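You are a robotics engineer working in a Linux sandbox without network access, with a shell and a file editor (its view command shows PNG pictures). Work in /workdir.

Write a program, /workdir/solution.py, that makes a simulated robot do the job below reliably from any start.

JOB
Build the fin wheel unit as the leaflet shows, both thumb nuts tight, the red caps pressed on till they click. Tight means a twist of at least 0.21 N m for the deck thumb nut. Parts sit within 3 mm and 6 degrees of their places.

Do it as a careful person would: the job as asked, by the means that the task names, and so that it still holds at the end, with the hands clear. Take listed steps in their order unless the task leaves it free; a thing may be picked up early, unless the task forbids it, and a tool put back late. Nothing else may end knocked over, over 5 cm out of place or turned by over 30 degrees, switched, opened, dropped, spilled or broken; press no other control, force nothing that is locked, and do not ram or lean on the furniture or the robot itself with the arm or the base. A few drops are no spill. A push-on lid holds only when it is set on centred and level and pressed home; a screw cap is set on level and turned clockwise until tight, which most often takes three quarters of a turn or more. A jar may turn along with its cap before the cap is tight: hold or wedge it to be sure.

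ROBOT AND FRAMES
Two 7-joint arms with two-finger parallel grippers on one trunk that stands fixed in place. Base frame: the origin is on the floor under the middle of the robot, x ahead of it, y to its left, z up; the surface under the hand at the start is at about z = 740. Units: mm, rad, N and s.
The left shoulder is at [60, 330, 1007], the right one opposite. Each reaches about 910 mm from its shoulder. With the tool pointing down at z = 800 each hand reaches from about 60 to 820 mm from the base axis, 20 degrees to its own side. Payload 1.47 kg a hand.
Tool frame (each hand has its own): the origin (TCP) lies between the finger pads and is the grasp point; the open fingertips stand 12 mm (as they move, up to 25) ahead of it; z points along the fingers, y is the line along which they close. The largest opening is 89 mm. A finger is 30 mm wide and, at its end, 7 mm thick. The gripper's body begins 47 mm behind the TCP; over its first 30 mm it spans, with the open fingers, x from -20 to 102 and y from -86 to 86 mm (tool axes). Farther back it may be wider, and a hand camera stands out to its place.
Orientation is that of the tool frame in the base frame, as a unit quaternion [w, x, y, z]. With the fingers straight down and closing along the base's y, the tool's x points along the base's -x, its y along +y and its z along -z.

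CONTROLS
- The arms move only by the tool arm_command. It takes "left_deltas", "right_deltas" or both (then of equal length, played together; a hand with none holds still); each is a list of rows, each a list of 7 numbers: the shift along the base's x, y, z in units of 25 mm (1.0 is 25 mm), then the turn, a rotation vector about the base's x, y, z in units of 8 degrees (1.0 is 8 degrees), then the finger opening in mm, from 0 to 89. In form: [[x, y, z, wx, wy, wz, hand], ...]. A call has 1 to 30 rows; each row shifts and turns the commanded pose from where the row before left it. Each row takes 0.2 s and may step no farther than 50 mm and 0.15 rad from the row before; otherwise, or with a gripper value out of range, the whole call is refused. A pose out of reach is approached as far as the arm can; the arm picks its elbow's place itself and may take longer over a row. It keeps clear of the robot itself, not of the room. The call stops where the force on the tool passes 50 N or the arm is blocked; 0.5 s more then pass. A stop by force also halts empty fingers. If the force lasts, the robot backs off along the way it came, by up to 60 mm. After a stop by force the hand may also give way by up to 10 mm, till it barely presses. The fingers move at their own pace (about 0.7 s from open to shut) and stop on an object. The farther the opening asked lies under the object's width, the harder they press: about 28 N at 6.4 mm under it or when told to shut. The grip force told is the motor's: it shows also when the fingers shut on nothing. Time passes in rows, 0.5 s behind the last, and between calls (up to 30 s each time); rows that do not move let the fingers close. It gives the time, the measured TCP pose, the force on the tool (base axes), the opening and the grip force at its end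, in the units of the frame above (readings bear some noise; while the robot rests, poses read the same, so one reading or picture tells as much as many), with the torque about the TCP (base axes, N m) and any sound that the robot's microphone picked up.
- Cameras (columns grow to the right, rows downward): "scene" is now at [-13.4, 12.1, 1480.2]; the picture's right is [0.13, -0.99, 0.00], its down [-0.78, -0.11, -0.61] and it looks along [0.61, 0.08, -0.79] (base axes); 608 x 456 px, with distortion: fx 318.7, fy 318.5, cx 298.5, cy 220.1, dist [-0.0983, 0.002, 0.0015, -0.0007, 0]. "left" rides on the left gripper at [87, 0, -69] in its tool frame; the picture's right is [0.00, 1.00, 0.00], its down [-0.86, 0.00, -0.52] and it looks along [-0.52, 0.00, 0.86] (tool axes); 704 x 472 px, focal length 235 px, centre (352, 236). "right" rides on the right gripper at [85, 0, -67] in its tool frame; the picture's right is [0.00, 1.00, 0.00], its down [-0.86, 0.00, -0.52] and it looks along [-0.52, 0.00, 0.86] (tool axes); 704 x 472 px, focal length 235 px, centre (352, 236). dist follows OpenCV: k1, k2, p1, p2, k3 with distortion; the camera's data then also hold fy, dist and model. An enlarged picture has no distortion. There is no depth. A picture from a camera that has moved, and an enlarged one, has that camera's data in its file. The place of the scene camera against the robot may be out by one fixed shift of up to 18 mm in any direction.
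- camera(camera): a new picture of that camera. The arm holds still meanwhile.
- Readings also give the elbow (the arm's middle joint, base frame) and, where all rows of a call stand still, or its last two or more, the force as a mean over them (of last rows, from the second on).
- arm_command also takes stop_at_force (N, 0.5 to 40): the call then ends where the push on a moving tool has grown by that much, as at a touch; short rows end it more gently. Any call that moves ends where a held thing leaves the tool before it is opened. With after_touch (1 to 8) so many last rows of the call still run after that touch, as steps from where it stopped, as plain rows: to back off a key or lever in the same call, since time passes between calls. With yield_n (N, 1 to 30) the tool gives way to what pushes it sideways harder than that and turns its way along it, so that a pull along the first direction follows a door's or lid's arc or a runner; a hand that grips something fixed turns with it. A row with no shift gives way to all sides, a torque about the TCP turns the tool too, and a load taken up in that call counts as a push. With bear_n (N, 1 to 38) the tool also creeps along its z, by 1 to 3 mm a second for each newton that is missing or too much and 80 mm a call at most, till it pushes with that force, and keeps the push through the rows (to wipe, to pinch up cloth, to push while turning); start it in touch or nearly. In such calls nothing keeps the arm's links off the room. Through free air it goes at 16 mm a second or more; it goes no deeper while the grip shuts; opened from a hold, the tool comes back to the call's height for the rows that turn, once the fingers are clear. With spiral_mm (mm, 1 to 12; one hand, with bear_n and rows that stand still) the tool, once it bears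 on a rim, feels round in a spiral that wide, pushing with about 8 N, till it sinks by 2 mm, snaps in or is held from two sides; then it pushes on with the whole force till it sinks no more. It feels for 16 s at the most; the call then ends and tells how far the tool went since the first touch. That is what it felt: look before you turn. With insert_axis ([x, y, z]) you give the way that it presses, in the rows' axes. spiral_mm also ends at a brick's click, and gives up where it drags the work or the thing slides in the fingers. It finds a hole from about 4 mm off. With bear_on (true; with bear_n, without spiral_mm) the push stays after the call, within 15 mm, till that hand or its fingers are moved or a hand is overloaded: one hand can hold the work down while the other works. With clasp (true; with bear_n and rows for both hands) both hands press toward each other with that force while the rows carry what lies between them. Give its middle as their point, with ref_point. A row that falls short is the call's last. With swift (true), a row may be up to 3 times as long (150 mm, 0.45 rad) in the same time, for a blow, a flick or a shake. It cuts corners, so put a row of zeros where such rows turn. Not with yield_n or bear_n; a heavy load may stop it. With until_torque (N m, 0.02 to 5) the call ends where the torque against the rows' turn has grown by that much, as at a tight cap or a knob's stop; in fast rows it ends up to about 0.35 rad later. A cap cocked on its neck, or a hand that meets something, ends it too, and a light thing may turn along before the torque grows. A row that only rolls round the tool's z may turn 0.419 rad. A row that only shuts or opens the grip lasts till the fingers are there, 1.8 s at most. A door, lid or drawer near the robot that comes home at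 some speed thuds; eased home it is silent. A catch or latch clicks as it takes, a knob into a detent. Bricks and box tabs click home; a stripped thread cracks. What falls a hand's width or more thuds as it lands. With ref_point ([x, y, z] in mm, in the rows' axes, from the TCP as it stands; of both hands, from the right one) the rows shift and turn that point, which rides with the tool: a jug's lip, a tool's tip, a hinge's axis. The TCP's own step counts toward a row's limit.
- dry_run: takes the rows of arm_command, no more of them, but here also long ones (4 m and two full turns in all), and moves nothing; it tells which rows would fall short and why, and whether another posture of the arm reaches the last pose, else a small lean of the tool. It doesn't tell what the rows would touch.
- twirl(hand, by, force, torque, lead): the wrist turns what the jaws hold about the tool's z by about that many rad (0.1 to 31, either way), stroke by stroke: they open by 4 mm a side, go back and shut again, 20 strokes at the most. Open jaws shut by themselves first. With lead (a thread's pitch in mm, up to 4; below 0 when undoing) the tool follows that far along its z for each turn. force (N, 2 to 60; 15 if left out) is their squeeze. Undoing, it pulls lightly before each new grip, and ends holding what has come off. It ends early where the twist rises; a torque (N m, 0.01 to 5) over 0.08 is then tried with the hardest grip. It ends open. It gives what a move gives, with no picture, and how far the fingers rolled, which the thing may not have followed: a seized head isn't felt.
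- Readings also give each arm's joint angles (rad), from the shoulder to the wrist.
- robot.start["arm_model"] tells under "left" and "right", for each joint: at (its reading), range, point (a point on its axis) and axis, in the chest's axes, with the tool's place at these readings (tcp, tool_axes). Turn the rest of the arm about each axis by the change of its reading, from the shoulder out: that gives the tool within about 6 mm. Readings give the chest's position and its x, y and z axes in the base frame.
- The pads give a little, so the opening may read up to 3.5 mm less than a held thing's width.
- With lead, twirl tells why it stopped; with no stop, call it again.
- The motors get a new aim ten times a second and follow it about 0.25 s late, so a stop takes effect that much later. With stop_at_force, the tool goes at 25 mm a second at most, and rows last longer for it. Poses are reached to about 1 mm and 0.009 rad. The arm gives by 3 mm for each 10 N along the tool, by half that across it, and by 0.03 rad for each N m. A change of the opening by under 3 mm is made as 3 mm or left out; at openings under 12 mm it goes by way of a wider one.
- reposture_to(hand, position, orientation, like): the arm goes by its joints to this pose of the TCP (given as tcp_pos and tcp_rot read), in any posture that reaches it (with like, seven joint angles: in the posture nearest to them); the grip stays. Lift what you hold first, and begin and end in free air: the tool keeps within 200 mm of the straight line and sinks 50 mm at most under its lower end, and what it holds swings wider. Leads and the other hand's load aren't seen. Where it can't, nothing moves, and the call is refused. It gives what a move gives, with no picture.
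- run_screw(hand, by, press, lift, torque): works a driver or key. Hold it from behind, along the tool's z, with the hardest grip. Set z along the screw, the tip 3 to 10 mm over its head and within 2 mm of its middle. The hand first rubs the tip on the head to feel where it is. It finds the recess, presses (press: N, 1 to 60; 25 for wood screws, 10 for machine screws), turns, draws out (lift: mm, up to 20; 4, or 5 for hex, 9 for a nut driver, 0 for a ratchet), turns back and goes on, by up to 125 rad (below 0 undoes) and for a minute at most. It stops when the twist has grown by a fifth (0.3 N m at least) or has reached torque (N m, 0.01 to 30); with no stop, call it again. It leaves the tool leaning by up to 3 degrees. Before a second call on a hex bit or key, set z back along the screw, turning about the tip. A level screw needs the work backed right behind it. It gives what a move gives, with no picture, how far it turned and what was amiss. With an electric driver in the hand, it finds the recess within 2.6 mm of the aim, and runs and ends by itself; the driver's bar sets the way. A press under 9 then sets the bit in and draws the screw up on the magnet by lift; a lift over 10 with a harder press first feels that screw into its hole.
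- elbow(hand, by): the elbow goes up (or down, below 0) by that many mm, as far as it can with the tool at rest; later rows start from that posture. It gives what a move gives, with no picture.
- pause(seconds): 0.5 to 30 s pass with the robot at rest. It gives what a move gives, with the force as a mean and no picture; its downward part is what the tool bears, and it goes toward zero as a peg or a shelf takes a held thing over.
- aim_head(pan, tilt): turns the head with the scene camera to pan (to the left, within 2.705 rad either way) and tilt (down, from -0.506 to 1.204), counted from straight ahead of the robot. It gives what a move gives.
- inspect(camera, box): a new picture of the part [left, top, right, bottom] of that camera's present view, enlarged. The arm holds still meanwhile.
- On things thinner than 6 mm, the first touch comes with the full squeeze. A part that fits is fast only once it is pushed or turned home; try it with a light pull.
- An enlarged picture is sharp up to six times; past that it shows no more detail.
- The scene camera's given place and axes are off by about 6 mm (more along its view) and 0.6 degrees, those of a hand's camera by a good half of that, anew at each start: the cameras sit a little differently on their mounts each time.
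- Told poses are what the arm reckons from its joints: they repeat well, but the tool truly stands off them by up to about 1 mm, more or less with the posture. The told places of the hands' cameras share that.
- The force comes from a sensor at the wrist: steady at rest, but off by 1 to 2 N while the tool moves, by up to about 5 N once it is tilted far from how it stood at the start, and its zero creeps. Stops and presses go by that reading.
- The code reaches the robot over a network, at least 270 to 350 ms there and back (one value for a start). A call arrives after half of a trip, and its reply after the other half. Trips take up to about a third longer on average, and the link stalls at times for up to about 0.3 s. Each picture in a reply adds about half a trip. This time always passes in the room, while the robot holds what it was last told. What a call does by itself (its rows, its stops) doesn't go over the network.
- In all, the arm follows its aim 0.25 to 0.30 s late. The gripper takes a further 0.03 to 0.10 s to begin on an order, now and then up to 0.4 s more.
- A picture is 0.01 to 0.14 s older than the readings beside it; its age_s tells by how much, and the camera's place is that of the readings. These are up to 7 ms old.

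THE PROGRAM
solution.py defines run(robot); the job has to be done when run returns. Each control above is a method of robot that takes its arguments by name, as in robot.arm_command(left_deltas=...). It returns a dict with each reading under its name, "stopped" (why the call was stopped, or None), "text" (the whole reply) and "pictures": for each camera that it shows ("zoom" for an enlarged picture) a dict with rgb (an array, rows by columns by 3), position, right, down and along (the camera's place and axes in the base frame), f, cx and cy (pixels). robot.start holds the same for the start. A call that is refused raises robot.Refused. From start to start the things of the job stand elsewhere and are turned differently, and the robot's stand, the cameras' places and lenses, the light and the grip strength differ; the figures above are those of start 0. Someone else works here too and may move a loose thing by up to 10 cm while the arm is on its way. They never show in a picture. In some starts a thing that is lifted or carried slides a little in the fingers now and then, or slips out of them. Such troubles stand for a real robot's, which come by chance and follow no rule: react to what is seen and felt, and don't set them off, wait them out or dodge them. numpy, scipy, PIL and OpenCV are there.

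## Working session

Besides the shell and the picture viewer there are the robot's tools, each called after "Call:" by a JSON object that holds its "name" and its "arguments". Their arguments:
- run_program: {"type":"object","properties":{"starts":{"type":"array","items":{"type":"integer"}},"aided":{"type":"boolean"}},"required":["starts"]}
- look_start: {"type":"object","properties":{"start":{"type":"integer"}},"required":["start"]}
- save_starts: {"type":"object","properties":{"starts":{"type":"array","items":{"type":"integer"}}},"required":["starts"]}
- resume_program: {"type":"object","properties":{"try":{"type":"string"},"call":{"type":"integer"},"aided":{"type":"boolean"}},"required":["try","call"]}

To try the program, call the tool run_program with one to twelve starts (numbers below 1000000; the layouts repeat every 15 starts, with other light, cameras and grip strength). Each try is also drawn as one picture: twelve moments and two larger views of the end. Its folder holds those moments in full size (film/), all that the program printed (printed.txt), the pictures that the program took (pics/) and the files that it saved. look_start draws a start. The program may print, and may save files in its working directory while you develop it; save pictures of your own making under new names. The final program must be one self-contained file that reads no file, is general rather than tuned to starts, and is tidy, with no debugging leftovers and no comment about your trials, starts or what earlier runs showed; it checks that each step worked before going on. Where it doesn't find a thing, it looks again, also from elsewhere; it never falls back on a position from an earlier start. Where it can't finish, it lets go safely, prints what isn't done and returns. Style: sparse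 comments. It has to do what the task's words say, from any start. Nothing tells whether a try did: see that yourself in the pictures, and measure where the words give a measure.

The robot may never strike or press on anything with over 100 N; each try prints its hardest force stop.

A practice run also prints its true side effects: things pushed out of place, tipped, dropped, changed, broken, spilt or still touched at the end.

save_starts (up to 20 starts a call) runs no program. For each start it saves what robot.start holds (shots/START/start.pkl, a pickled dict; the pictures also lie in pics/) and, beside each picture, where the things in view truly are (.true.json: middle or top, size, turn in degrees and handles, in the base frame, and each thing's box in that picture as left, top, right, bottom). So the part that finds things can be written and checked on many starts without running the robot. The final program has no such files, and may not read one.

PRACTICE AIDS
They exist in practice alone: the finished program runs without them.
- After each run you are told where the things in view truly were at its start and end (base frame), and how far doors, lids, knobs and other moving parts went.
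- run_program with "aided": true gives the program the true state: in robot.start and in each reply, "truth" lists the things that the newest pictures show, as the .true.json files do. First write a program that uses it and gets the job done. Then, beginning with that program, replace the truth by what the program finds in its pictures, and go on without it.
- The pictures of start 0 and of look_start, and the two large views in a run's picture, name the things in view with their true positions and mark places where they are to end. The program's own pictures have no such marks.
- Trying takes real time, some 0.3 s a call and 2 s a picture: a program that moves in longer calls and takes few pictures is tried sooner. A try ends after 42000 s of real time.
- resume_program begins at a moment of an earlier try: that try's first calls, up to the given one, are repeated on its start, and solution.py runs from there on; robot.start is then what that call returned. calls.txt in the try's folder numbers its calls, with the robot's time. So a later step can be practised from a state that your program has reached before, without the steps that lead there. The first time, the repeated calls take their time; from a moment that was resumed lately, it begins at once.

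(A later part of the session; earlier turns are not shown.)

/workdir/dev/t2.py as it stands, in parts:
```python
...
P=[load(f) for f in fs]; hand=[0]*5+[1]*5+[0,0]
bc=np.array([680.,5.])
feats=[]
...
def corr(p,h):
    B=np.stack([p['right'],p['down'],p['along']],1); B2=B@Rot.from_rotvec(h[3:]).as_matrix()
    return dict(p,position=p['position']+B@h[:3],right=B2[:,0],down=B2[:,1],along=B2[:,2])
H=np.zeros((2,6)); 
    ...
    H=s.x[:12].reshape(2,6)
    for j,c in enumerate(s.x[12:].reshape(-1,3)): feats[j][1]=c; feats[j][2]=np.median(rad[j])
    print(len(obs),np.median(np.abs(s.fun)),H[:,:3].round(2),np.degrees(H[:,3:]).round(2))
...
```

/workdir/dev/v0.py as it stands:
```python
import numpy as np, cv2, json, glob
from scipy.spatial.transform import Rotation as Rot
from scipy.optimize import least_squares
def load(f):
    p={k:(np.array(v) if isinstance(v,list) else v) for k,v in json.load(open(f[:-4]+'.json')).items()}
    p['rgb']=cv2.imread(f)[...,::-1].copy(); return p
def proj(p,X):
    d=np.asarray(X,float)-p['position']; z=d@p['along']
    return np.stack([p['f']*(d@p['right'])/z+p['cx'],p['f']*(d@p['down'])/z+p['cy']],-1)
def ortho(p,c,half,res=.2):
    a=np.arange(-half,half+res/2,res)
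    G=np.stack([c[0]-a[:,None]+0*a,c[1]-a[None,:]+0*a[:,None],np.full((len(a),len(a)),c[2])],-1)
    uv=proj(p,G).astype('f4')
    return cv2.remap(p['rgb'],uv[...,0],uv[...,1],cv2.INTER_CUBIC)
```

```bash
cd /workdir; sed -i 's/np.median(rad\[j\])/np.median(rad.get(j,[feats[j][2]]))/; s/bc=np.array(\[680.,5.\])/bc=np.array([677.,5.])/' dev/t2.py; python3 dev/t2.py; cat >> dev/t2.py <<'E'
out=[]
for i in (0,4,6,11):
    q=corr(P[i],H[hand[i]]); im=cv2.resize(q['rgb'][...,::-1],None,fx=1.3,fy=1.3)
    for k,c,r in feats:
        a=np.linspace(0,6.28,24); uv=(proj(q,c+r*np.stack([np.cos(a),np.sin(a),0*a],1))+.5)*1.3-.5
        for u in uv: cv2.circle(im,(int(u[0]*16),int(u[1]*16)),8,(0,0,255),-1,cv2.LINE_AA,4)
    out.append(im)
cv2.imwrite('pics/c.png',np.vstack([np.hstack(out[:2]),np.hstack(out[2:])]))
E
python3 dev/t2.py >/dev/null
```

```text
121 0.12590576097785172 [[ 0.63 -1.74 11.44]
 [ 1.25 -3.97  2.84]] [[-0.3   0.17  0.08]
 [-0.24 -0.35  0.08]]
134 0.0814212910495417 [[ 0.89 -1.41 11.88]
 [ 0.95 -3.4   2.58]] [[-0.19  0.09 -0.03]
 [-0.08 -0.24  0.01]]
131 0.07699505503999676 [[ 0.71 -1.12 11.72]
 [ 0.83 -3.14  2.42]] [[-0.12  0.16  0.03]
 [-0.01 -0.2   0.05]]
130 0.0740255868247092 [[ 0.68 -1.04 11.7 ]
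 [ 0.83 -3.09  2.45]] [[-0.1   0.17  0.04]
 [-0.   -0.2   0.06]]
collar [700.21  46.   759.44] 9.79
collar [700.35 -43.98 759.54] 9.78
collar [650.17  45.87 759.45] 9.82
collar [650.24 -44.1  759.43] 9.81
collar [700.26   0.99 759.49] 9.78
tip [700.21  46.03 814.23] 2.58
tip [700.31 -44.03 814.32] 2.59
tip [650.21  45.95 814.31] 2.57
tip [650.   -44.32 813.56] 2.62
tip [700.27   0.98 780.91] 3.68
post [675.02 111.06 784.29] 8.74
tip [675.24 110.8  799.04] 3.06
post [  7813.13 -43377.65 -28022.27] 9.08
tip [ 675.55 -108.84  799.19] 3.09
0 13 [-0.1   0.06] [0.02 0.03]
1 12 [-0.06  0.02] [0.02 0.04]
2 10 [0.05 0.05] [0.03 0.02]
3 12 [-0.09 -0.23] [0.03 0.06]
4 13 [0.15 0.02] [0.04 0.04]
5 13 [ 0.04 -0.09] [0.04 0.04]
6 11 [ 0.13 -0.  ] [0.03 0.02]
7 12 [0.01 0.08] [0.03 0.04]
8 10 [-0.02  0.  ] [0.02 0.04]
9 13 [-0.14  0.07] [0.03 0.03]
10 6 [ 0.15 -0.03] [0.04 0.04]
11 5 [0.15 0.08] [0.15 0.05]
```

View /workdir/pics/c.png

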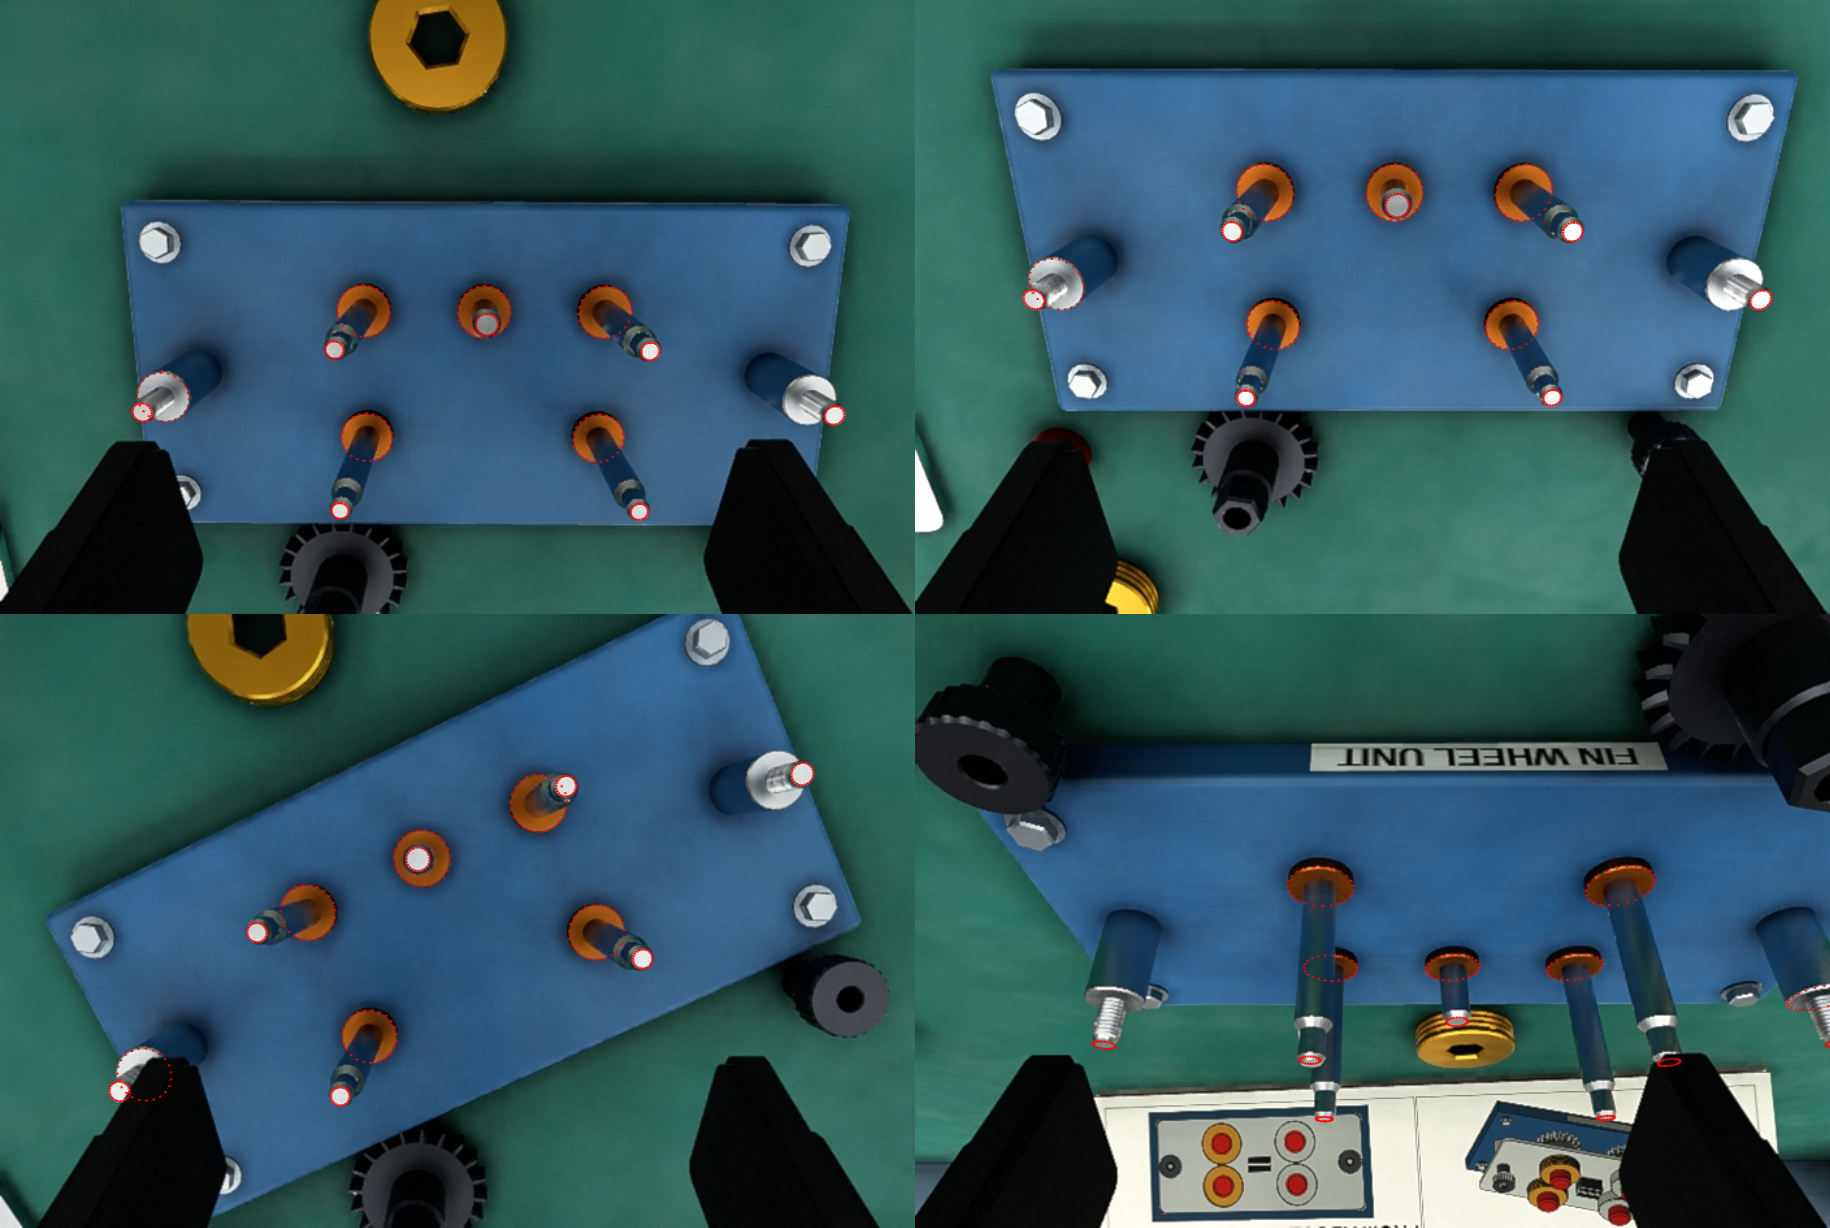

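```bash
cd /workdir; cat >> dev/v0.py <<'E'
def corr(p,h):
    B=np.stack([p['right'],p['down'],p['along']],1); B2=B@Rot.from_rotvec(h[3:]).as_matrix()
    return dict(p,position=p['position']+B@h[:3],right=B2[:,0],down=B2[:,1],along=B2[:,2])
def grid(im,half,res):
    im=(255*(im[...,::-1]/255.)**.6).astype('u1').copy(); m=int(round(half/res))
    for k in range(-int(half)//5*5,int(half)+1,5):
        q=int(round(m+k/res))
        for k2 in range(-int(half)//5*5,int(half)+1,5):
            cv2.circle(im,(q,int(round(m+k2/res))),1,(0,0,255) if k and k2 else (0,255,255),-1)
    return im
E
cat > dev/t3.py <<'E'
import sys; sys.path.insert(0,'dev')
from v0 import *
H=np.load('dev/H6.npy')
def L(r,i,h): return corr(load(f'runs/{r}_start6/pics/{i:03d}_zoom.png'),H[h])
o=[]
for p,c in ((L('005',23,0),(582,59,786.4)),(L('005',23,0),(582,59,772)),(L('005',23,0),(582,59,750.4)),(L('005',28,0),(609,-435,762.4)),(L('005',28,0),(609,-435,750.4)),(L('005',32,0),(558,-296,754.4)),(L('005',34,0),(468,-338,770.4)),(L('006',57,1),(675,422,754.4)),(L('006',54,1),(662,268,762.4))):
    o.append(grid(ortho(p,c,30,.125),30,.125))
cv2.imwrite('pics/c.png',np.vstack([np.hstack(o[i:i+3]) for i in (0,3,6)]))
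E
python3 dev/t3.py
```

```text
(no output)
```

View /workdir/pics/c.png

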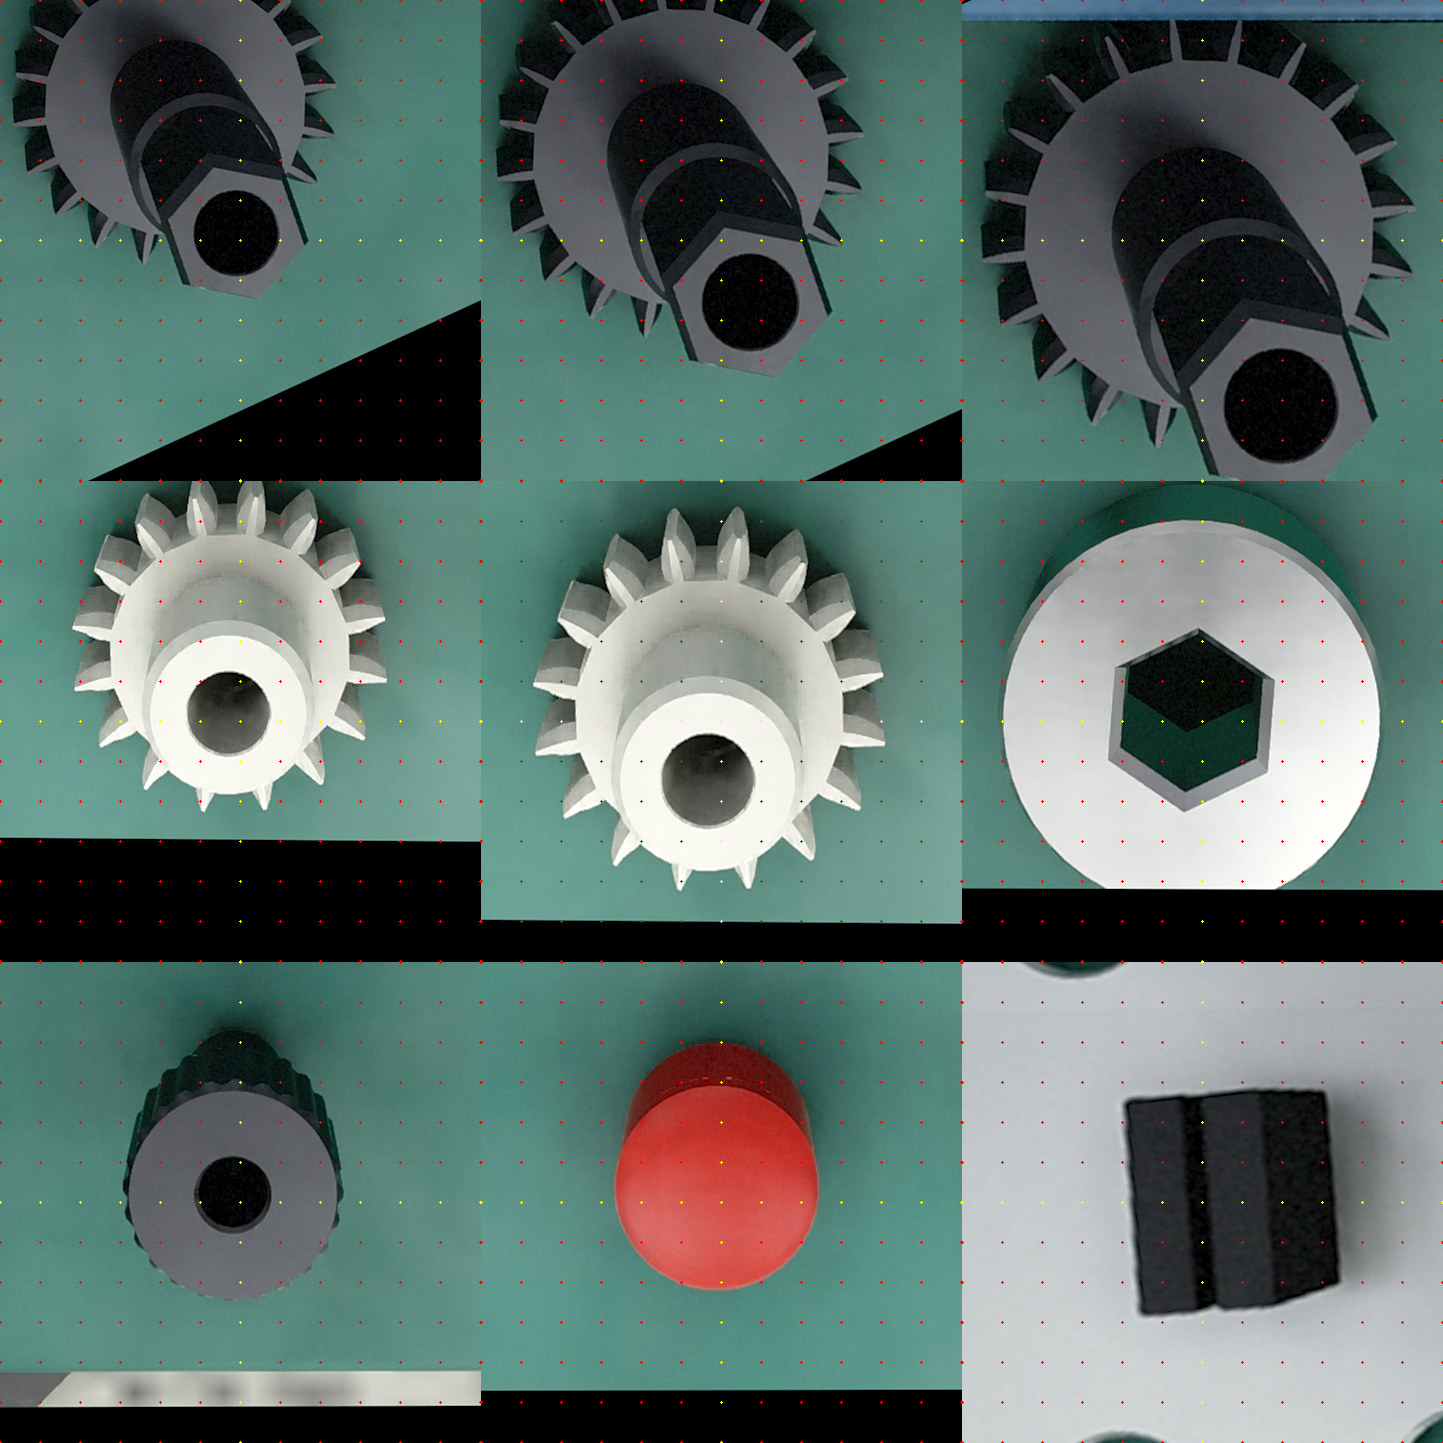

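```bash
mkdir -p /workdir/src; cd /workdir; cat > src/a_head.py <<'E'
"""Builds the fin wheel unit: idler, drive gears, deck plate, thumb nuts, wheels and caps.

Lengths are in mm. A pose is a position and a 3 x 3 matrix whose columns are its axes.
A part's origin is the middle of its underside.
"""
from dataclasses import dataclass, field
from itertools import product

import cv2
import numpy as np
from scipy.optimize import least_squares
from scipy.spatial.transform import Rotation

UP = np.array([0.0, 0.0, 1.0])
TABLE_Z = 740.0


class Stuck(Exception):
    """A step can't be done."""


# ---------------------------------------------------------------- geometry

def turn(vector):
    return Rotation.from_rotvec(vector).as_matrix()


def turn_of(matrix):
    return Rotation.from_matrix(matrix).as_rotvec()


def spin(degrees):
    return turn(UP * np.radians(degrees))


def wrap(angle, period=360.0):
    return (angle + period / 2) % period - period / 2


def heading(vector):
    return np.degrees(np.arctan2(vector[1], vector[0]))


def unit(v):
    return v / np.maximum(np.linalg.norm(v, axis=-1, keepdims=True), 1e-9)


def apart(a, b):
    return float(np.hypot(a[0] - b[0], a[1] - b[1]))


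def at_height(point, z):
    return np.array([point[0], point[1], z], float)


def lean_of(axes):
    return np.degrees(np.arccos(np.clip(axes[2, 2], -1, 1)))


def tool_axes(yaw, tilt=0.0):
    """Fingers down, the camera toward the heading yaw, the fingertips swung that way by tilt."""
    return spin(yaw) @ turn([0, -np.radians(tilt), 0]) @ np.diag([1.0, -1.0, -1.0])

E
cat > src/c_arm.py <<'E'

# ---------------------------------------------------------------- arms

OPEN = 89.0
ARM_LENGTH, WRIST_BACK, WRIST_SIDE = 648.0, 247.0, 76.0


def tip_ahead(opening):
    return float(np.interp(opening, [0, 10, 28, 40, 49, 55, 70, 89],
                           [24.5, 25.2, 25.2, 24.2, 23.0, 22.0, 18.8, 12.3]))


class Arm:
    def __init__(self, robot, side):
        self.robot, self.side = robot, side
        self.sign = 1 if side == "left" else -1
        start = robot.start
        self.shoulder = np.array(start["chest position"]) + start["arm_model"][side]["point"][0]
        self.opening = OPEN
        self.mount = np.zeros(6)
        self.read(start)

    def read(self, reply):
        w, x, y, z = reply[self.side + "_tcp_rot"]
        self.axes = Rotation.from_quat([x, y, z, w]).as_matrix()
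        self.pos = np.array(reply[self.side + "_tcp_pos"], float)
        self.force = np.array(reply[self.side + "_ft_force"], float)
        self.width = reply[self.side + "_gripper_width"]
        self.joints = reply[self.side + "_joint angles"]
        return reply

    def bearing(self, pos):
        return heading(pos - self.shoulder)

    def spare_reach(self, pos, axes):
        """How far the arm could still stretch at this pose."""
        back = pos - WRIST_BACK * axes[:, 2] - self.shoulder
        along = back @ axes[:, 2]
        across = np.linalg.norm(back - along * axes[:, 2])
        return ARM_LENGTH - np.hypot(along, across - WRIST_SIDE)

    def send(self, steps, **options):
        """Plays (shift, rotation vector) steps at the present finger opening."""
        rows = [[*map(float, np.divide(shift, 25)), *map(float, np.degrees(rot) / 8), float(self.opening)]
                for shift, rot in steps]
        for first in range(0, len(rows), 30):
            reply = self.read(self.robot.arm_command(**{self.side + "_deltas": rows[first:first + 30]}, **options))
            if reply["stopped"]:
                break
        return reply

    def fingers(self, opening):
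        self.opening = min(max(opening, 0.0), OPEN)
        return self.send([(np.zeros(3), np.zeros(3))])

    def shift(self, by, step=25.0, **options):
        n = max(1, int(np.ceil(np.linalg.norm(by) / step)))
        return self.send([(np.divide(by, n), np.zeros(3))] * n, **options)

    def path(self, pos, axes, step):
        """Steps to a pose. The wrist unwinds past the arm's bearing and the way bends in where reach is short."""
        yaw0, yaw1 = heading(self.axes[:, 1]) + 90, heading(axes[:, 1]) + 90
        wound = self.bearing(self.pos) + self.sign * np.clip(np.degrees(self.joints[6]), -90, 90)
        yaw0 = wound + wrap(yaw0 - wound)
        yaw1 = self.bearing(pos) + wrap(yaw1 - self.bearing(pos))
        rest = spin(-yaw0) @ self.axes
        swing = turn_of(spin(-yaw1) @ axes @ rest.T)
        angle = np.radians(abs(yaw1 - yaw0)) + np.linalg.norm(swing)
        n = max(1, int(np.ceil(max(np.linalg.norm(pos - self.pos) / step, angle / 0.14))))
        poses = [(self.pos, self.axes)]
        for k in np.arange(1, n + 1) / n:
            p = self.pos + k * (pos - self.pos)
            a = spin(yaw0 + k * (yaw1 - yaw0)) @ turn(k * swing) @ rest
            short = min(self.spare_reach(p, a), 0.0) if k < 1 else 0.0
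            poses.append((p + 1.2 * short * unit(at_height(p - self.shoulder, 0)), a))
        steps = []
        for (p0, a0), (p1, a1) in zip(poses, poses[1:]):
            parts = int(np.linalg.norm(p1 - p0) // 48) + 1
            steps += [((p1 - p0) / parts, turn_of(a1 @ a0.T) / parts)] * parts
        return steps

    def move(self, pos, axes=None, step=35.0, **options):
        return self.send(self.path(np.asarray(pos, float), self.axes if axes is None else axes, step), **options)

    def is_at(self, pos, axes, mm, degrees):
        off = np.degrees(np.linalg.norm(turn_of(axes @ self.axes.T)))
        return np.linalg.norm(pos - self.pos) < mm and off < degrees
E
cat src/a_head.py src/c_arm.py dev/v0.py > solution.py; cat >> solution.py <<'E'
def park(a): a.move([400,a.sign*610,960],tool_axes(a.sign*40))
def look_pose(a,target,roll,more=0,dist=200):
    h=a.bearing(target)
    for t in range(5,60,3):
        A=tool_axes(h,t+more)@spin(roll)
        d=A@np.array([-np.sin(np.radians(20)),0,np.cos(np.radians(20))])
        p=target-dist*d-A@[87,0,-69]
        p[2]=max(p[2],870)
        if a.spare_reach(p,A)>15: return p,A
def run(robot):
    import json
    arms=[Arm(robot,s) for s in ('left','right')]
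    p=robot.start['pictures']['scene']
    xs=np.arange(850,350,-3.); ys=np.arange(750,-750,-3.)
    G=np.stack(list(np.meshgrid(xs,ys,indexing='ij'))+[np.full((len(xs),len(ys)),750.)],-1)
    for a in arms:
        a.move([470,a.sign*380,1000],tool_axes(a.sign*100)); park(a); print(a.pos,a.joints)
    log=[]
    def shot(cam,box,tag):
        r=robot.inspect(camera=cam,box=box) if box else robot.camera(camera=cam)
        q=list(r['pictures'].values())[0]
        a=arms[cam=='right']
        log.append(dict(tag=tag,cam=cam,pic=q,truth=r['truth'],pos=a.pos,axes=a.axes,opening=a.opening)); return q,r
    robot.aim_head(pan=0,tilt=0.85)
    q,r=shot('scene',None,'scene'); truth=r['truth']
    truth=truth['things'] if isinstance(truth,dict) else truth
    uv=proj(q,G).astype('f4'); f=cv2.remap(q['rgb'],uv[...,0],uv[...,1],cv2.INTER_LINEAR).astype(float)
    m=((f[...,2]>1.15*f[...,1])&(f[...,2]>1.6*f[...,0])&(f[...,2]>35)).astype('u1')
    m=cv2.morphologyEx(m,cv2.MORPH_CLOSE,np.ones((5,5)))
    n,l,s,c=cv2.connectedComponentsWithStats(m); k=1+np.argmax(s[1:,4])
    bc=G[l==k].mean(0); print('base',bc)
    for dy in (380,0,-380):
        u=proj(q,[650,bc[1]+dy,740]); shot('scene',[int(u[0]-112),int(u[1]-84),int(u[0]+112),int(u[1]+84)],'tile')
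    for a in arms:
        for roll,more in ((0,0),(75,0),(0,25),(-75,0)):
            P,A=look_pose(a,at_height(bc,775),roll,more); r=a.move(P,A); print(a.side,roll,more,P.round(),(a.pos-P).round(1),a.joints,r['stopped'])
            shot(a.side,[176,80,528,316],'cal')
        seen=set()
        for t in truth:
            c=np.array(t['centre'])
            if (c[1]>bc[1])!=(a.sign>0) or t['name'] in seen: continue
            seen.add(t['name'])
            for tilt in range(5,50,3):
                A=tool_axes(a.bearing(c),tilt); P=at_height(c,880)-at_height(A[:,2]*25,0)
                if a.spare_reach(P,A)>10: break
            r=a.move(P,A); print(t['name'],c,tilt,(a.pos-P).round(1),a.joints,r['stopped'])
            q,r=shot(a.side,None,'wide')
            u=proj(q,c); shot(a.side,[int(u[0]-176),int(u[1]-118),int(u[0]+176),int(u[1]+118)],'hover')
        park(a)
    import pickle; pickle.dump(log,open('log.pkl','wb'))
E
```

```text
(no output)
```

Call:
{"name": "run_program", "arguments": {"starts": [0,1,2], "aided": true}}

```text
start 0: the program ran to its end; ended at 96 s after 50 calls; force stops 0; side effects: none; picture: runs/007_start0/film.png
truly, at the start (base frame, mm): drive gear middle [586.0, -98.0, 763.0], turned 96.0 degrees; pulling wheel middle [780.0, -29.0, 747.0], turned 52.0 degrees; drive gear middle [625.0, -315.0, 763.0], turned 164.0 degrees; sealing wheel middle [561.0, 224.0, 747.0], turned -47.0 degrees; drive gear middle [556.0, -197.0, 763.0], turned -78.0 degrees; pulling wheel middle [505.0, -53.0, 747.0], turned 84.0 degrees; drive gear middle [723.0, -124.0, 763.0], turned -127.0 degrees; sealing wheel middle [525.0, 395.0, 747.0], turned -43.0 degrees; idler gear middle [585.0, 69.0, 751.0], turned -159.0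 degrees; deck plate middle [680.0, 441.0, 751.0], turned -75.0 degrees; wheel cap middle [494.0, 193.0, 747.0], turned -60.0 degrees; wheel cap middle [490.0, 261.0, 747.0], turned -4.0 degrees; wheel cap middle [698.0, 254.0, 747.0], turned -116.0 degrees; wheel cap middle [774.0, 269.0, 747.0], turned -161.0 degrees; deck thumb nut middle [454.0, -246.0, 755.0], turned -140.0 degrees; deck thumb nut middle [547.0, -293.0, 755.0], turned -42.0 degrees
truly, at the end (base frame, mm): drive gear middle [586.0, -98.0, 763.0], turned 96.0 degrees; pulling wheel middle [780.0, -29.0, 747.0], turned 52.0 degrees; drive gear middle [625.0, -315.0, 763.0], turned 164.0 degrees; sealing wheel middle [561.0, 224.0, 747.0], turned -47.0 degrees; drive gear middle [556.0, -197.0, 763.0], turned -78.0 degrees; pulling wheel middle [505.0, -53.0, 747.0], turned 84.0 degrees; drive gear middle [723.0, -124.0, 763.0], turned -127.0 degrees; sealing wheel middle [525.0, 395.0, 747.0], turned -43.0 degrees; idler gear middle [585.0, 69.0, 751.0], turned -159.0 degrees; deck plate middle [680.0, 441.0, 751.0], turned -75.0 degrees; wheel cap middle [494.0, 193.0, 747.0], turned -60.0 degrees; wheel cap middle [490.0, 261.0, 747.0], turned -4.0 degrees; wheel cap middle [698.0, 254.0, 747.0], turned -116.0 degrees; wheel cap middle [774.0, 269.0, 747.0], turned -161.0 degrees; deck thumb nut middle [454.0, -246.0, 755.0], turned -140.0 degrees; deck thumb nut middle [547.0, -293.0, 755.0], turned -42.0 degrees
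[399.6 610.3 960. ] [0.349, -0.168, -0.997, 2.159, -0.155, 1.077, 0.134]
[ 400.4 -608.3  960.3] [-0.351, -0.099, -0.323, 2.168, -0.038, 1.063, 0.044]
base [692.49734915 115.93738955 750.        ]
left 0 0 [665. 125. 892.] [ 0.7 -0.1 -0.2] [0.66, 0.623, -0.445, 1.475, 0.298, 1.023, -0.175] None
left 75 0 [684. 138. 893.] [-0.1 -0.5 -0.8] [0.45, 0.637, -0.209, 1.4, 0.155, 1.033, -1.426] None
left 0 25 [621. 140. 870.] [-0.3  0.9 -0.1] [0.756, 0.323, -0.391, 2.178, 0.513, 0.159, -0.393] None
left -75 0 [672. 104. 893.] [ 0.7 -1.   0.4] [0.874, 0.775, -0.768, 1.365, 0.572, 1.138, 1.035] None
sealing wheel [561. 224. 747.] 5 [0.1 0.4 0.1] [0.923, 0.239, -0.745, 2.108, 0.243, 0.782, -0.178] None
deck plate [680. 441. 751.] 5 [ 0.3  0.4 -0.9] [0.374, 0.686, -0.733, 1.531, 0.52, 1.04, -0.3] None
wheel cap [494. 193. 747.] 5 [-0.6 -0.4  0.5] [1.044, 0.0, -0.733, 2.335, -0.014, 0.71, 0.014] None
right 0 0 [659.  92. 888.] [ 0.8 -2.9 -0.3] [0.464, 0.913, 0.278, 0.988, -0.246, 1.08, 0.094] None
right 75 0 [655. 111. 889.] [-0.8  0.7 -1.4] [0.614, 0.881, 0.049, 1.037, -0.052, 0.984, 1.36] None
right 0 25 [631.  72. 870.] [0.4 0.6 1.3] [0.368, 0.606, 0.265, 1.723, -0.361, 0.321, 0.246] None
right -75 0 [676.  82. 889.] [-0.8  0.  -0.5] [0.29, 0.944, 0.557, 1.033, -0.508, 1.033, -1.119] None
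drive gear [586. -98. 763.] 5 [ 0.2 -0.2 -0.8] [0.073, 0.396, 0.384, 1.836, -0.192, 0.859, 0.129] None
pulling wheel [780. -29. 747.] 17 [-0.1  0.3  0.4] [0.276, 1.049, 0.283, 0.806, -0.288, 1.023, 0.096] None
idler gear [585.  69. 751.] 5 [-0.4 -0.4 -0.8] [0.353, 0.693, 0.414, 1.393, -0.304, 1.028, 0.173] None
deck thumb nut [ 454. -246.  755.] 5 [0.7 1.1 0.7] [-0.063, -0.164, 0.274, 2.505, 0.072, 0.709, -0.059] None

start 1: the program ran to its end; ended at 105 s after 53 calls; force stops 0; side effects: none; picture: runs/007_start1/film.png
truly, at the start (base frame, mm): drive gear middle [608.0, -272.0, 763.0], turned 79.0 degrees; pulling wheel middle [700.0, -296.0, 747.0], turned -100.0 degrees; drive gear middle [497.0, -512.0, 763.0], turned 165.0 degrees; sealing wheel middle [502.0, 239.0, 747.0], turned 84.0 degrees; drive gear middle [767.0, -36.0, 763.0], turned 118.0 degrees; pulling wheel middle [554.0, -179.0, 747.0], turned -34.0 degrees; drive gear middle [819.0, -349.0, 763.0], turned 32.0 degrees; sealing wheel middle [481.0, 21.0, 747.0], turned 4.0 degrees; idler gear middle [472.0, -269.0, 751.0], turned 99.0 degrees; deck plate middle [665.0, 139.0, 751.0], turned -1.0 degrees; wheel cap middle [520.0, 361.0, 747.0], turned -63.0 degrees; wheel cap middle [602.0, 312.0, 747.0], turned 138.0 degrees; wheel cap middle [716.0, 373.0, 747.0], turned 81.0 degrees; wheel cap middle [835.0, 220.0, 747.0], turned -106.0 degrees; deck thumb nut middle [755.0, -167.0, 755.0], turned -24.0 degrees; deck thumb nut middle [631.0, -410.0, 755.0], turned -132.0 degrees
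truly, at the end (base frame, mm): drive gear middle [608.0, -272.0, 763.0], turned 79.0 degrees; pulling wheel middle [700.0, -296.0, 747.0], turned -100.0 degrees; drive gear middle [497.0, -512.0, 763.0], turned 165.0 degrees; sealing wheel middle [502.0, 239.0, 747.0], turned 84.0 degrees; drive gear middle [767.0, -36.0, 763.0], turned 118.0 degrees; pulling wheel middle [554.0, -179.0, 747.0], turned -34.0 degrees; drive gear middle [819.0, -349.0, 763.0], turned 32.0 degrees; sealing wheel middle [481.0, 21.0, 747.0], turned 4.0 degrees; idler gear middle [472.0, -269.0, 751.0], turned 99.0 degrees; deck plate middle [665.0, 139.0, 751.0], turned -1.0 degrees; wheel cap middle [520.0, 361.0, 747.0], turned -63.0 degrees; wheel cap middle [602.0, 312.0, 747.0], turned 138.0 degrees; wheel cap middle [716.0, 373.0, 747.0], turned 81.0 degrees; wheel cap middle [835.0, 220.0, 747.0], turned -106.0 degrees; deck thumb nut middle [755.0, -167.0, 755.0], turned -24.0 degrees; deck thumb nut middle [631.0, -410.0, 755.0], turned -132.0 degrees
[400.7 609.4 959.6] [-0.218, -0.093, -0.456, 2.155, -0.047, 1.075, 0.042]
[ 401.4 -609.3  959.3] [0.251, -0.136, -0.904, 2.154, -0.12, 1.077, 0.108]
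base [ 694.78865579 -103.81662782  750.        ]
left 0 0 [661. -81. 888.] [-1.3  0.1  1.4] [0.522, 0.862, 0.134, 1.054, -0.11, 1.037, 0.051] None
left 75 0 [682. -74. 891.] [0.  1.  0.8] [0.412, 0.965, 0.335, 0.897, -0.297, 1.121, -1.225] None
left 0 25 [632. -61. 870.] [ 0.2  0.1 -0.7] [0.545, 0.572, 0.058, 1.759, -0.091, 0.286, 0.063] None
left -75 0 [ 662. -103.  891.] [ 0.9  0.4 -0.4] [0.712, 0.969, -0.195, 0.866, 0.178, 1.131, 1.269] None
sealing wheel [502. 239. 747.] 5 [ 1.  -0.6  1.2] [0.414, -0.007, -0.213, 2.339, 0.009, 0.717, -0.01] None
drive gear [767. -36. 763.] 20 [-0.   0.7 -1.5] [0.508, 1.068, -0.073, 0.775, 0.072, 0.958, -0.026] None
deck plate [665. 139. 751.] 5 [-0.6 -0.9  0.7] [0.407, 0.562, -0.126, 1.546, 0.082, 0.946, -0.047] None
wheel cap [520. 361. 747.] 5 [-0.5  0.2  0.1] [0.243, 0.023, -0.311, 2.307, 0.014, 0.723, -0.012] None
right 0 0 [ 668. -114.  892.] [ 0.  -0.2  0.9] [0.597, 0.625, -0.346, 1.44, 0.237, 1.031, -0.136] None
right 75 0 [674. -92. 893.] [-0.7  0.5 -1.6] [0.766, 0.728, -0.574, 1.353, 0.424, 1.093, 1.115] None
right 0 25 [ 624. -129.  870.] [-0.4  0.1  0.7] [0.59, 0.316, -0.222, 2.176, 0.305, 0.133, -0.237] None
right -75 0 [ 687. -126.  893.] [ 0.3 -0.2 -0.1] [0.297, 0.651, 0.024, 1.361, -0.019, 1.044, -1.332] None
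drive gear [ 608. -272.  763.] 5 [ 0.4 -0.4 -0.3] [0.398, 0.309, -0.314, 1.95, 0.131, 0.812, -0.087] None
pulling wheel [ 700. -296.  747.] 5 [-0.4 -0.6  0.8] [0.279, 0.602, -0.295, 1.504, 0.199, 0.976, -0.124] None
idler gear [ 472. -269.  751.] 5 [ 1.1 -0.3 -0.1] [0.429, -0.115, -0.283, 2.459, -0.051, 0.709, 0.044] None
deck thumb nut [ 755. -167.  755.] 5 [-0.1 -0.5  0.5] [0.333, 0.93, -0.209, 0.935, 0.182, 1.21, -0.073] None

start 2: the program ran to its end; ended at 101 s after 56 calls; force stops 0; side effects: none; picture: runs/007_start2/film.png
truly, at the start (base frame, mm): drive gear middle [837.0, -271.0, 763.0], turned 50.0 degrees; pulling wheel middle [547.0, -121.0, 747.0], turned 138.0 degrees; drive gear middle [485.0, -403.0, 763.0], turned 178.0 degrees; sealing wheel middle [489.0, 102.0, 747.0], turned -139.0 degrees; drive gear middle [726.0, 163.0, 763.0], turned -88.0 degrees; pulling wheel middle [706.0, -261.0, 747.0], turned -40.0 degrees; drive gear middle [768.0, -103.0, 763.0], turned -26.0 degrees; sealing wheel middle [560.0, -10.0, 747.0], turned 128.0 degrees; idler gear middle [660.0, -173.0, 751.0], turned 90.0 degrees; deck plate middle [610.0, 271.0, 751.0], turned -4.0 degrees; wheel cap middle [576.0, 165.0, 747.0], turned -141.0 degrees; wheel cap middle [510.0, 436.0, 747.0], turned 132.0 degrees; wheel cap middle [781.0, 306.0, 747.0], turned 95.0 degrees; wheel cap middle [757.0, 450.0, 747.0], turned -104.0 degrees; deck thumb nut middle [536.0, -194.0, 755.0], turned -55.0 degrees; deck thumb nut middle [593.0, -336.0, 755.0], turned -107.0 degrees
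truly, at the end (base frame, mm): drive gear middle [837.0, -271.0, 763.0], turned 50.0 degrees; pulling wheel middle [547.0, -121.0, 747.0], turned 138.0 degrees; drive gear middle [485.0, -403.0, 763.0], turned 178.0 degrees; sealing wheel middle [489.0, 102.0, 747.0], turned -139.0 degrees; drive gear middle [726.0, 163.0, 763.0], turned -88.0 degrees; pulling wheel middle [706.0, -261.0, 747.0], turned -40.0 degrees; drive gear middle [768.0, -103.0, 763.0], turned -26.0 degrees; sealing wheel middle [560.0, -10.0, 747.0], turned 128.0 degrees; idler gear middle [660.0, -173.0, 751.0], turned 90.0 degrees; deck plate middle [610.0, 271.0, 751.0], turned -4.0 degrees; wheel cap middle [576.0, 165.0, 747.0], turned -141.0 degrees; wheel cap middle [510.0, 436.0, 747.0], turned 132.0 degrees; wheel cap middle [781.0, 306.0, 747.0], turned 95.0 degrees; wheel cap middle [757.0, 450.0, 747.0], turned -104.0 degrees; deck thumb nut middle [536.0, -194.0, 755.0], turned -55.0 degrees; deck thumb nut middle [593.0, -336.0, 755.0], turned -107.0 degrees
[399.5 609.9 960. ] [-0.204, -0.096, -0.473, 2.157, -0.047, 1.075, 0.047]
[ 399.5 -609.8  959.7] [0.438, -0.192, -1.073, 2.157, -0.19, 1.086, 0.159]
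base [674.82112784   3.55651952 750.        ]
left 0 0 [649.  17. 892.] [-0.9  0.6  0.1] [0.442, 0.675, 0.068, 1.326, -0.052, 1.049, 0.03] None
left 75 0 [670.  27. 893.] [-0.  -1.1  0.4] [0.274, 0.768, 0.3, 1.194, -0.229, 1.126, -1.225] None
left 0 25 [608.  39. 870.] [-0.7  0.3 -0.1] [0.471, 0.367, 0.016, 2.093, -0.007, 0.154, 0.003] None
left -75 0 [653.  -5. 893.] [ 0.2  0.  -0.6] [0.689, 0.766, -0.281, 1.197, 0.218, 1.121, 1.225] None
sealing wheel [489. 102. 747.] 5 [-0.5 -0.   0.2] [0.613, 0.098, -0.124, 2.217, 0.017, 0.737, -0.014] None
drive gear [726. 163. 763.] 5 [ 0.1 -0.  -0.1] [0.384, 0.785, -0.218, 1.19, 0.171, 1.1, -0.08] None
deck plate [610. 271. 751.] 5 [ 0.5 -0.5  0.3] [0.384, 0.314, -0.3, 1.937, 0.129, 0.819, -0.087] None
wheel cap [576. 165. 747.] 5 [0.1 0.3 0.7] [0.501, 0.271, -0.204, 1.99, 0.079, 0.798, -0.049] None
right 0 0 [649. -10. 892.] [ 0.6  1.3 -0.6] [0.759, 0.735, -0.391, 1.281, 0.295, 1.087, -0.145] None
right 75 0 [653.  12. 893.] [ 0.8 -1.   0.8] [0.881, 0.841, -0.606, 1.166, 0.482, 1.176, 1.103] None
right 0 25 [608. -32. 870.] [ 0.1 -0.2  0.2] [0.787, 0.393, -0.272, 2.061, 0.365, 0.188, -0.276] None
right -75 0 [670. -19. 893.] [-1.3 -0.   0.5] [0.501, 0.752, -0.047, 1.19, 0.042, 1.11, -1.36] None
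drive gear [ 837. -271.  763.] 17 [-0.1 -0.1 -0.2] [0.22, 1.035, -0.325, 0.841, 0.332, 1.004, -0.126] None
pulling wheel [ 547. -121.  747.] 5 [-0.5 -0.   0.1] [0.744, 0.244, -0.353, 2.037, 0.113, 0.791, -0.073] None
sealing wheel [560. -10. 747.] 5 [ 0.5 -0.  -0.1] [0.817, 0.443, -0.286, 1.752, 0.162, 0.88, -0.108] None
idler gear [ 660. -173.  751.] 5 [-0.7 -0.7 -0.1] [0.555, 0.541, -0.368, 1.62, 0.237, 0.935, -0.15] None
deck thumb nut [ 536. -194.  755.] 5 [-0.1  0.5 -0.3] [0.675, 0.138, -0.401, 2.178, 0.07, 0.747, -0.047] None
```

```bash
cd /workdir; ls runs runs/007*; cat runs/007*/printed.txt; df -h /workdir | tail -1
```

```text
runs:
002_start0
003_start6
004_start4
005_start6
006_start6
007_start0
007_start1
007_start2

runs/007_start0:
calls.txt
film
film.png
log.pkl
pics
printed.txt
solution.py

runs/007_start1:
calls.txt
film
film.png
log.pkl
pics
printed.txt
solution.py

runs/007_start2:
calls.txt
film
film.png
log.pkl
pics
printed.txt
solution.py
[399.6 610.3 960. ] [0.349, -0.168, -0.997, 2.159, -0.155, 1.077, 0.134]
[ 400.4 -608.3  960.3] [-0.351, -0.099, -0.323, 2.168, -0.038, 1.063, 0.044]
base [692.49734915 115.93738955 750.        ]
left 0 0 [665. 125. 892.] [ 0.7 -0.1 -0.2] [0.66, 0.623, -0.445, 1.475, 0.298, 1.023, -0.175] None
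left 75 0 [684. 138. 893.] [-0.1 -0.5 -0.8] [0.45, 0.637, -0.209, 1.4, 0.155, 1.033, -1.426] None
left 0 25 [621. 140. 870.] [-0.3  0.9 -0.1] [0.756, 0.323, -0.391, 2.178, 0.513, 0.159, -0.393] None
left -75 0 [672. 104. 893.] [ 0.7 -1.   0.4] [0.874, 0.775, -0.768, 1.365, 0.572, 1.138, 1.035] None
sealing wheel [561. 224. 747.] 5 [0.1 0.4 0.1] [0.923, 0.239, -0.745, 2.108, 0.243, 0.782, -0.178] None
deck plate [680. 441. 751.] 5 [ 0.3  0.4 -0.9] [0.374, 0.686, -0.733, 1.531, 0.52, 1.04, -0.3] None
wheel cap [494. 193. 747.] 5 [-0.6 -0.4  0.5] [1.044, 0.0, -0.733, 2.335, -0.014, 0.71, 0.014] None
right 0 0 [659.  92. 888.] [ 0.8 -2.9 -0.3] [0.464, 0.913, 0.278, 0.988, -0.246, 1.08, 0.094] None
right 75 0 [655. 111. 889.] [-0.8  0.7 -1.4] [0.614, 0.881, 0.049, 1.037, -0.052, 0.984, 1.36] None
right 0 25 [631.  72. 870.] [0.4 0.6 1.3] [0.368, 0.606, 0.265, 1.723, -0.361, 0.321, 0.246] None
right -75 0 [676.  82. 889.] [-0.8  0.  -0.5] [0.29, 0.944, 0.557, 1.033, -0.508, 1.033, -1.119] None
drive gear [586. -98. 763.] 5 [ 0.2 -0.2 -0.8] [0.073, 0.396, 0.384, 1.836, -0.192, 0.859, 0.129] None
pulling wheel [780. -29. 747.] 17 [-0.1  0.3  0.4] [0.276, 1.049, 0.283, 0.806, -0.288, 1.023, 0.096] None
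idler gear [585.  69. 751.] 5 [-0.4 -0.4 -0.8] [0.353, 0.693, 0.414, 1.393, -0.304, 1.028, 0.173] None
deck thumb nut [ 454. -246.  755.] 5 [0.7 1.1 0.7] [-0.063, -0.164, 0.274, 2.505, 0.072, 0.709, -0.059] None
[400.7 609.4 959.6] [-0.218, -0.093, -0.456, 2.155, -0.047, 1.075, 0.042]
[ 401.4 -609.3  959.3] [0.251, -0.136, -0.904, 2.154, -0.12, 1.077, 0.108]
base [ 694.78865579 -103.81662782  750.        ]
left 0 0 [661. -81. 888.] [-1.3  0.1  1.4] [0.522, 0.862, 0.134, 1.054, -0.11, 1.037, 0.051] None
left 75 0 [682. -74. 891.] [0.  1.  0.8] [0.412, 0.965, 0.335, 0.897, -0.297, 1.121, -1.225] None
left 0 25 [632. -61. 870.] [ 0.2  0.1 -0.7] [0.545, 0.572, 0.058, 1.759, -0.091, 0.286, 0.063] None
left -75 0 [ 662. -103.  891.] [ 0.9  0.4 -0.4] [0.712, 0.969, -0.195, 0.866, 0.178, 1.131, 1.269] None
sealing wheel [502. 239. 747.] 5 [ 1.  -0.6  1.2] [0.414, -0.007, -0.213, 2.339, 0.009, 0.717, -0.01] None
drive gear [767. -36. 763.] 20 [-0.   0.7 -1.5] [0.508, 1.068, -0.073, 0.775, 0.072, 0.958, -0.026] None
deck plate [665. 139. 751.] 5 [-0.6 -0.9  0.7] [0.407, 0.562, -0.126, 1.546, 0.082, 0.946, -0.047] None
wheel cap [520. 361. 747.] 5 [-0.5  0.2  0.1] [0.243, 0.023, -0.311, 2.307, 0.014, 0.723, -0.012] None
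right 0 0 [ 668. -114.  892.] [ 0.  -0.2  0.9] [0.597, 0.625, -0.346, 1.44, 0.237, 1.031, -0.136] None
right 75 0 [674. -92. 893.] [-0.7  0.5 -1.6] [0.766, 0.728, -0.574, 1.353, 0.424, 1.093, 1.115] None
right 0 25 [ 624. -129.  870.] [-0.4  0.1  0.7] [0.59, 0.316, -0.222, 2.176, 0.305, 0.133, -0.237] None
right -75 0 [ 687. -126.  893.] [ 0.3 -0.2 -0.1] [0.297, 0.651, 0.024, 1.361, -0.019, 1.044, -1.332] None
drive gear [ 608. -272.  763.] 5 [ 0.4 -0.4 -0.3] [0.398, 0.309, -0.314, 1.95, 0.131, 0.812, -0.087] None
pulling wheel [ 700. -296.  747.] 5 [-0.4 -0.6  0.8] [0.279, 0.602, -0.295, 1.504, 0.199, 0.976, -0.124] None
idler gear [ 472. -269.  751.] 5 [ 1.1 -0.3 -0.1] [0.429, -0.115, -0.283, 2.459, -0.051, 0.709, 0.044] None
deck thumb nut [ 755. -167.  755.] 5 [-0.1 -0.5  0.5] [0.333, 0.93, -0.209, 0.935, 0.182, 1.21, -0.073] None
[399.5 609.9 960. ] [-0.204, -0.096, -0.473, 2.157, -0.047, 1.075, 0.047]
[ 399.5 -609.8  959.7] [0.438, -0.192, -1.073, 2.157, -0.19, 1.086, 0.159]
base [674.82112784   3.55651952 750.        ]
left 0 0 [649.  17. 892.] [-0.9  0.6  0.1] [0.442, 0.675, 0.068, 1.326, -0.052, 1.049, 0.03] None
left 75 0 [670.  27. 893.] [-0.  -1.1  0.4] [0.274, 0.768, 0.3, 1.194, -0.229, 1.126, -1.225] None
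left 0 25 [608.  39. 870.] [-0.7  0.3 -0.1] [0.471, 0.367, 0.016, 2.093, -0.007, 0.154, 0.003] None
left -75 0 [653.  -5. 893.] [ 0.2  0.  -0.6] [0.689, 0.766, -0.281, 1.197, 0.218, 1.121, 1.225] None
sealing wheel [489. 102. 747.] 5 [-0.5 -0.   0.2] [0.613, 0.098, -0.124, 2.217, 0.017, 0.737, -0.014] None
drive gear [726. 163. 763.] 5 [ 0.1 -0.  -0.1] [0.384, 0.785, -0.218, 1.19, 0.171, 1.1, -0.08] None
deck plate [610. 271. 751.] 5 [ 0.5 -0.5  0.3] [0.384, 0.314, -0.3, 1.937, 0.129, 0.819, -0.087] None
wheel cap [576. 165. 747.] 5 [0.1 0.3 0.7] [0.501, 0.271, -0.204, 1.99, 0.079, 0.798, -0.049] None
right 0 0 [649. -10. 892.] [ 0.6  1.3 -0.6] [0.759, 0.735, -0.391, 1.281, 0.295, 1.087, -0.145] None
right 75 0 [653.  12. 893.] [ 0.8 -1.   0.8] [0.881, 0.841, -0.606, 1.166, 0.482, 1.176, 1.103] None
right 0 25 [608. -32. 870.] [ 0.1 -0.2  0.2] [0.787, 0.393, -0.272, 2.061, 0.365, 0.188, -0.276] None
right -75 0 [670. -19. 893.] [-1.3 -0.   0.5] [0.501, 0.752, -0.047, 1.19, 0.042, 1.11, -1.36] None
drive gear [ 837. -271.  763.] 17 [-0.1 -0.1 -0.2] [0.22, 1.035, -0.325, 0.841, 0.332, 1.004, -0.126] None
pulling wheel [ 547. -121.  747.] 5 [-0.5 -0.   0.1] [0.744, 0.244, -0.353, 2.037, 0.113, 0.791, -0.073] None
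sealing wheel [560. -10. 747.] 5 [ 0.5 -0.  -0.1] [0.817, 0.443, -0.286, 1.752, 0.162, 0.88, -0.108] None
idler gear [ 660. -173.  751.] 5 [-0.7 -0.7 -0.1] [0.555, 0.541, -0.368, 1.62, 0.237, 0.935, -0.15] None
deck thumb nut [ 536. -194.  755.] 5 [-0.1  0.5 -0.3] [0.675, 0.138, -0.401, 2.178, 0.07, 0.747, -0.047] None
/dev/vda        252G  1.6G   80G   2% /
```

```bash
cd /workdir; sed -i 's/^def park(a)/_f=open("dbg.txt","w")\ndef print(*a): _f.write(" ".join(map(str,a))+"\\n"); _f.flush()\ndef park(a)/' solution.py; cp solution.py dev/collect.py; python3 -c "
import pickle,cv2,numpy as np
o=[]
for s in (0,1,2):
    L=pickle.load(open(f'runs/007_start{s}/log.pkl','rb'))
    o.append(np.hstack([cv2.resize(l['pic']['rgb'][...,::-1],(480,360)) for l in L[:4]]))
cv2.imwrite('pics/c.png',np.vstack(o))
print(L[5]['truth'][:1] if isinstance(L[5]['truth'],list) else L[5]['truth'].keys())
"
```

```text
[{'name': 'drive gear', 'centre': [837.0, -271.0, 763.0], 'size': [55.0, 55.0, 46.0], 'yaw': 50.0, 'tilt': 0, 'foot_top_z': [740.0, 786.0]}]
```

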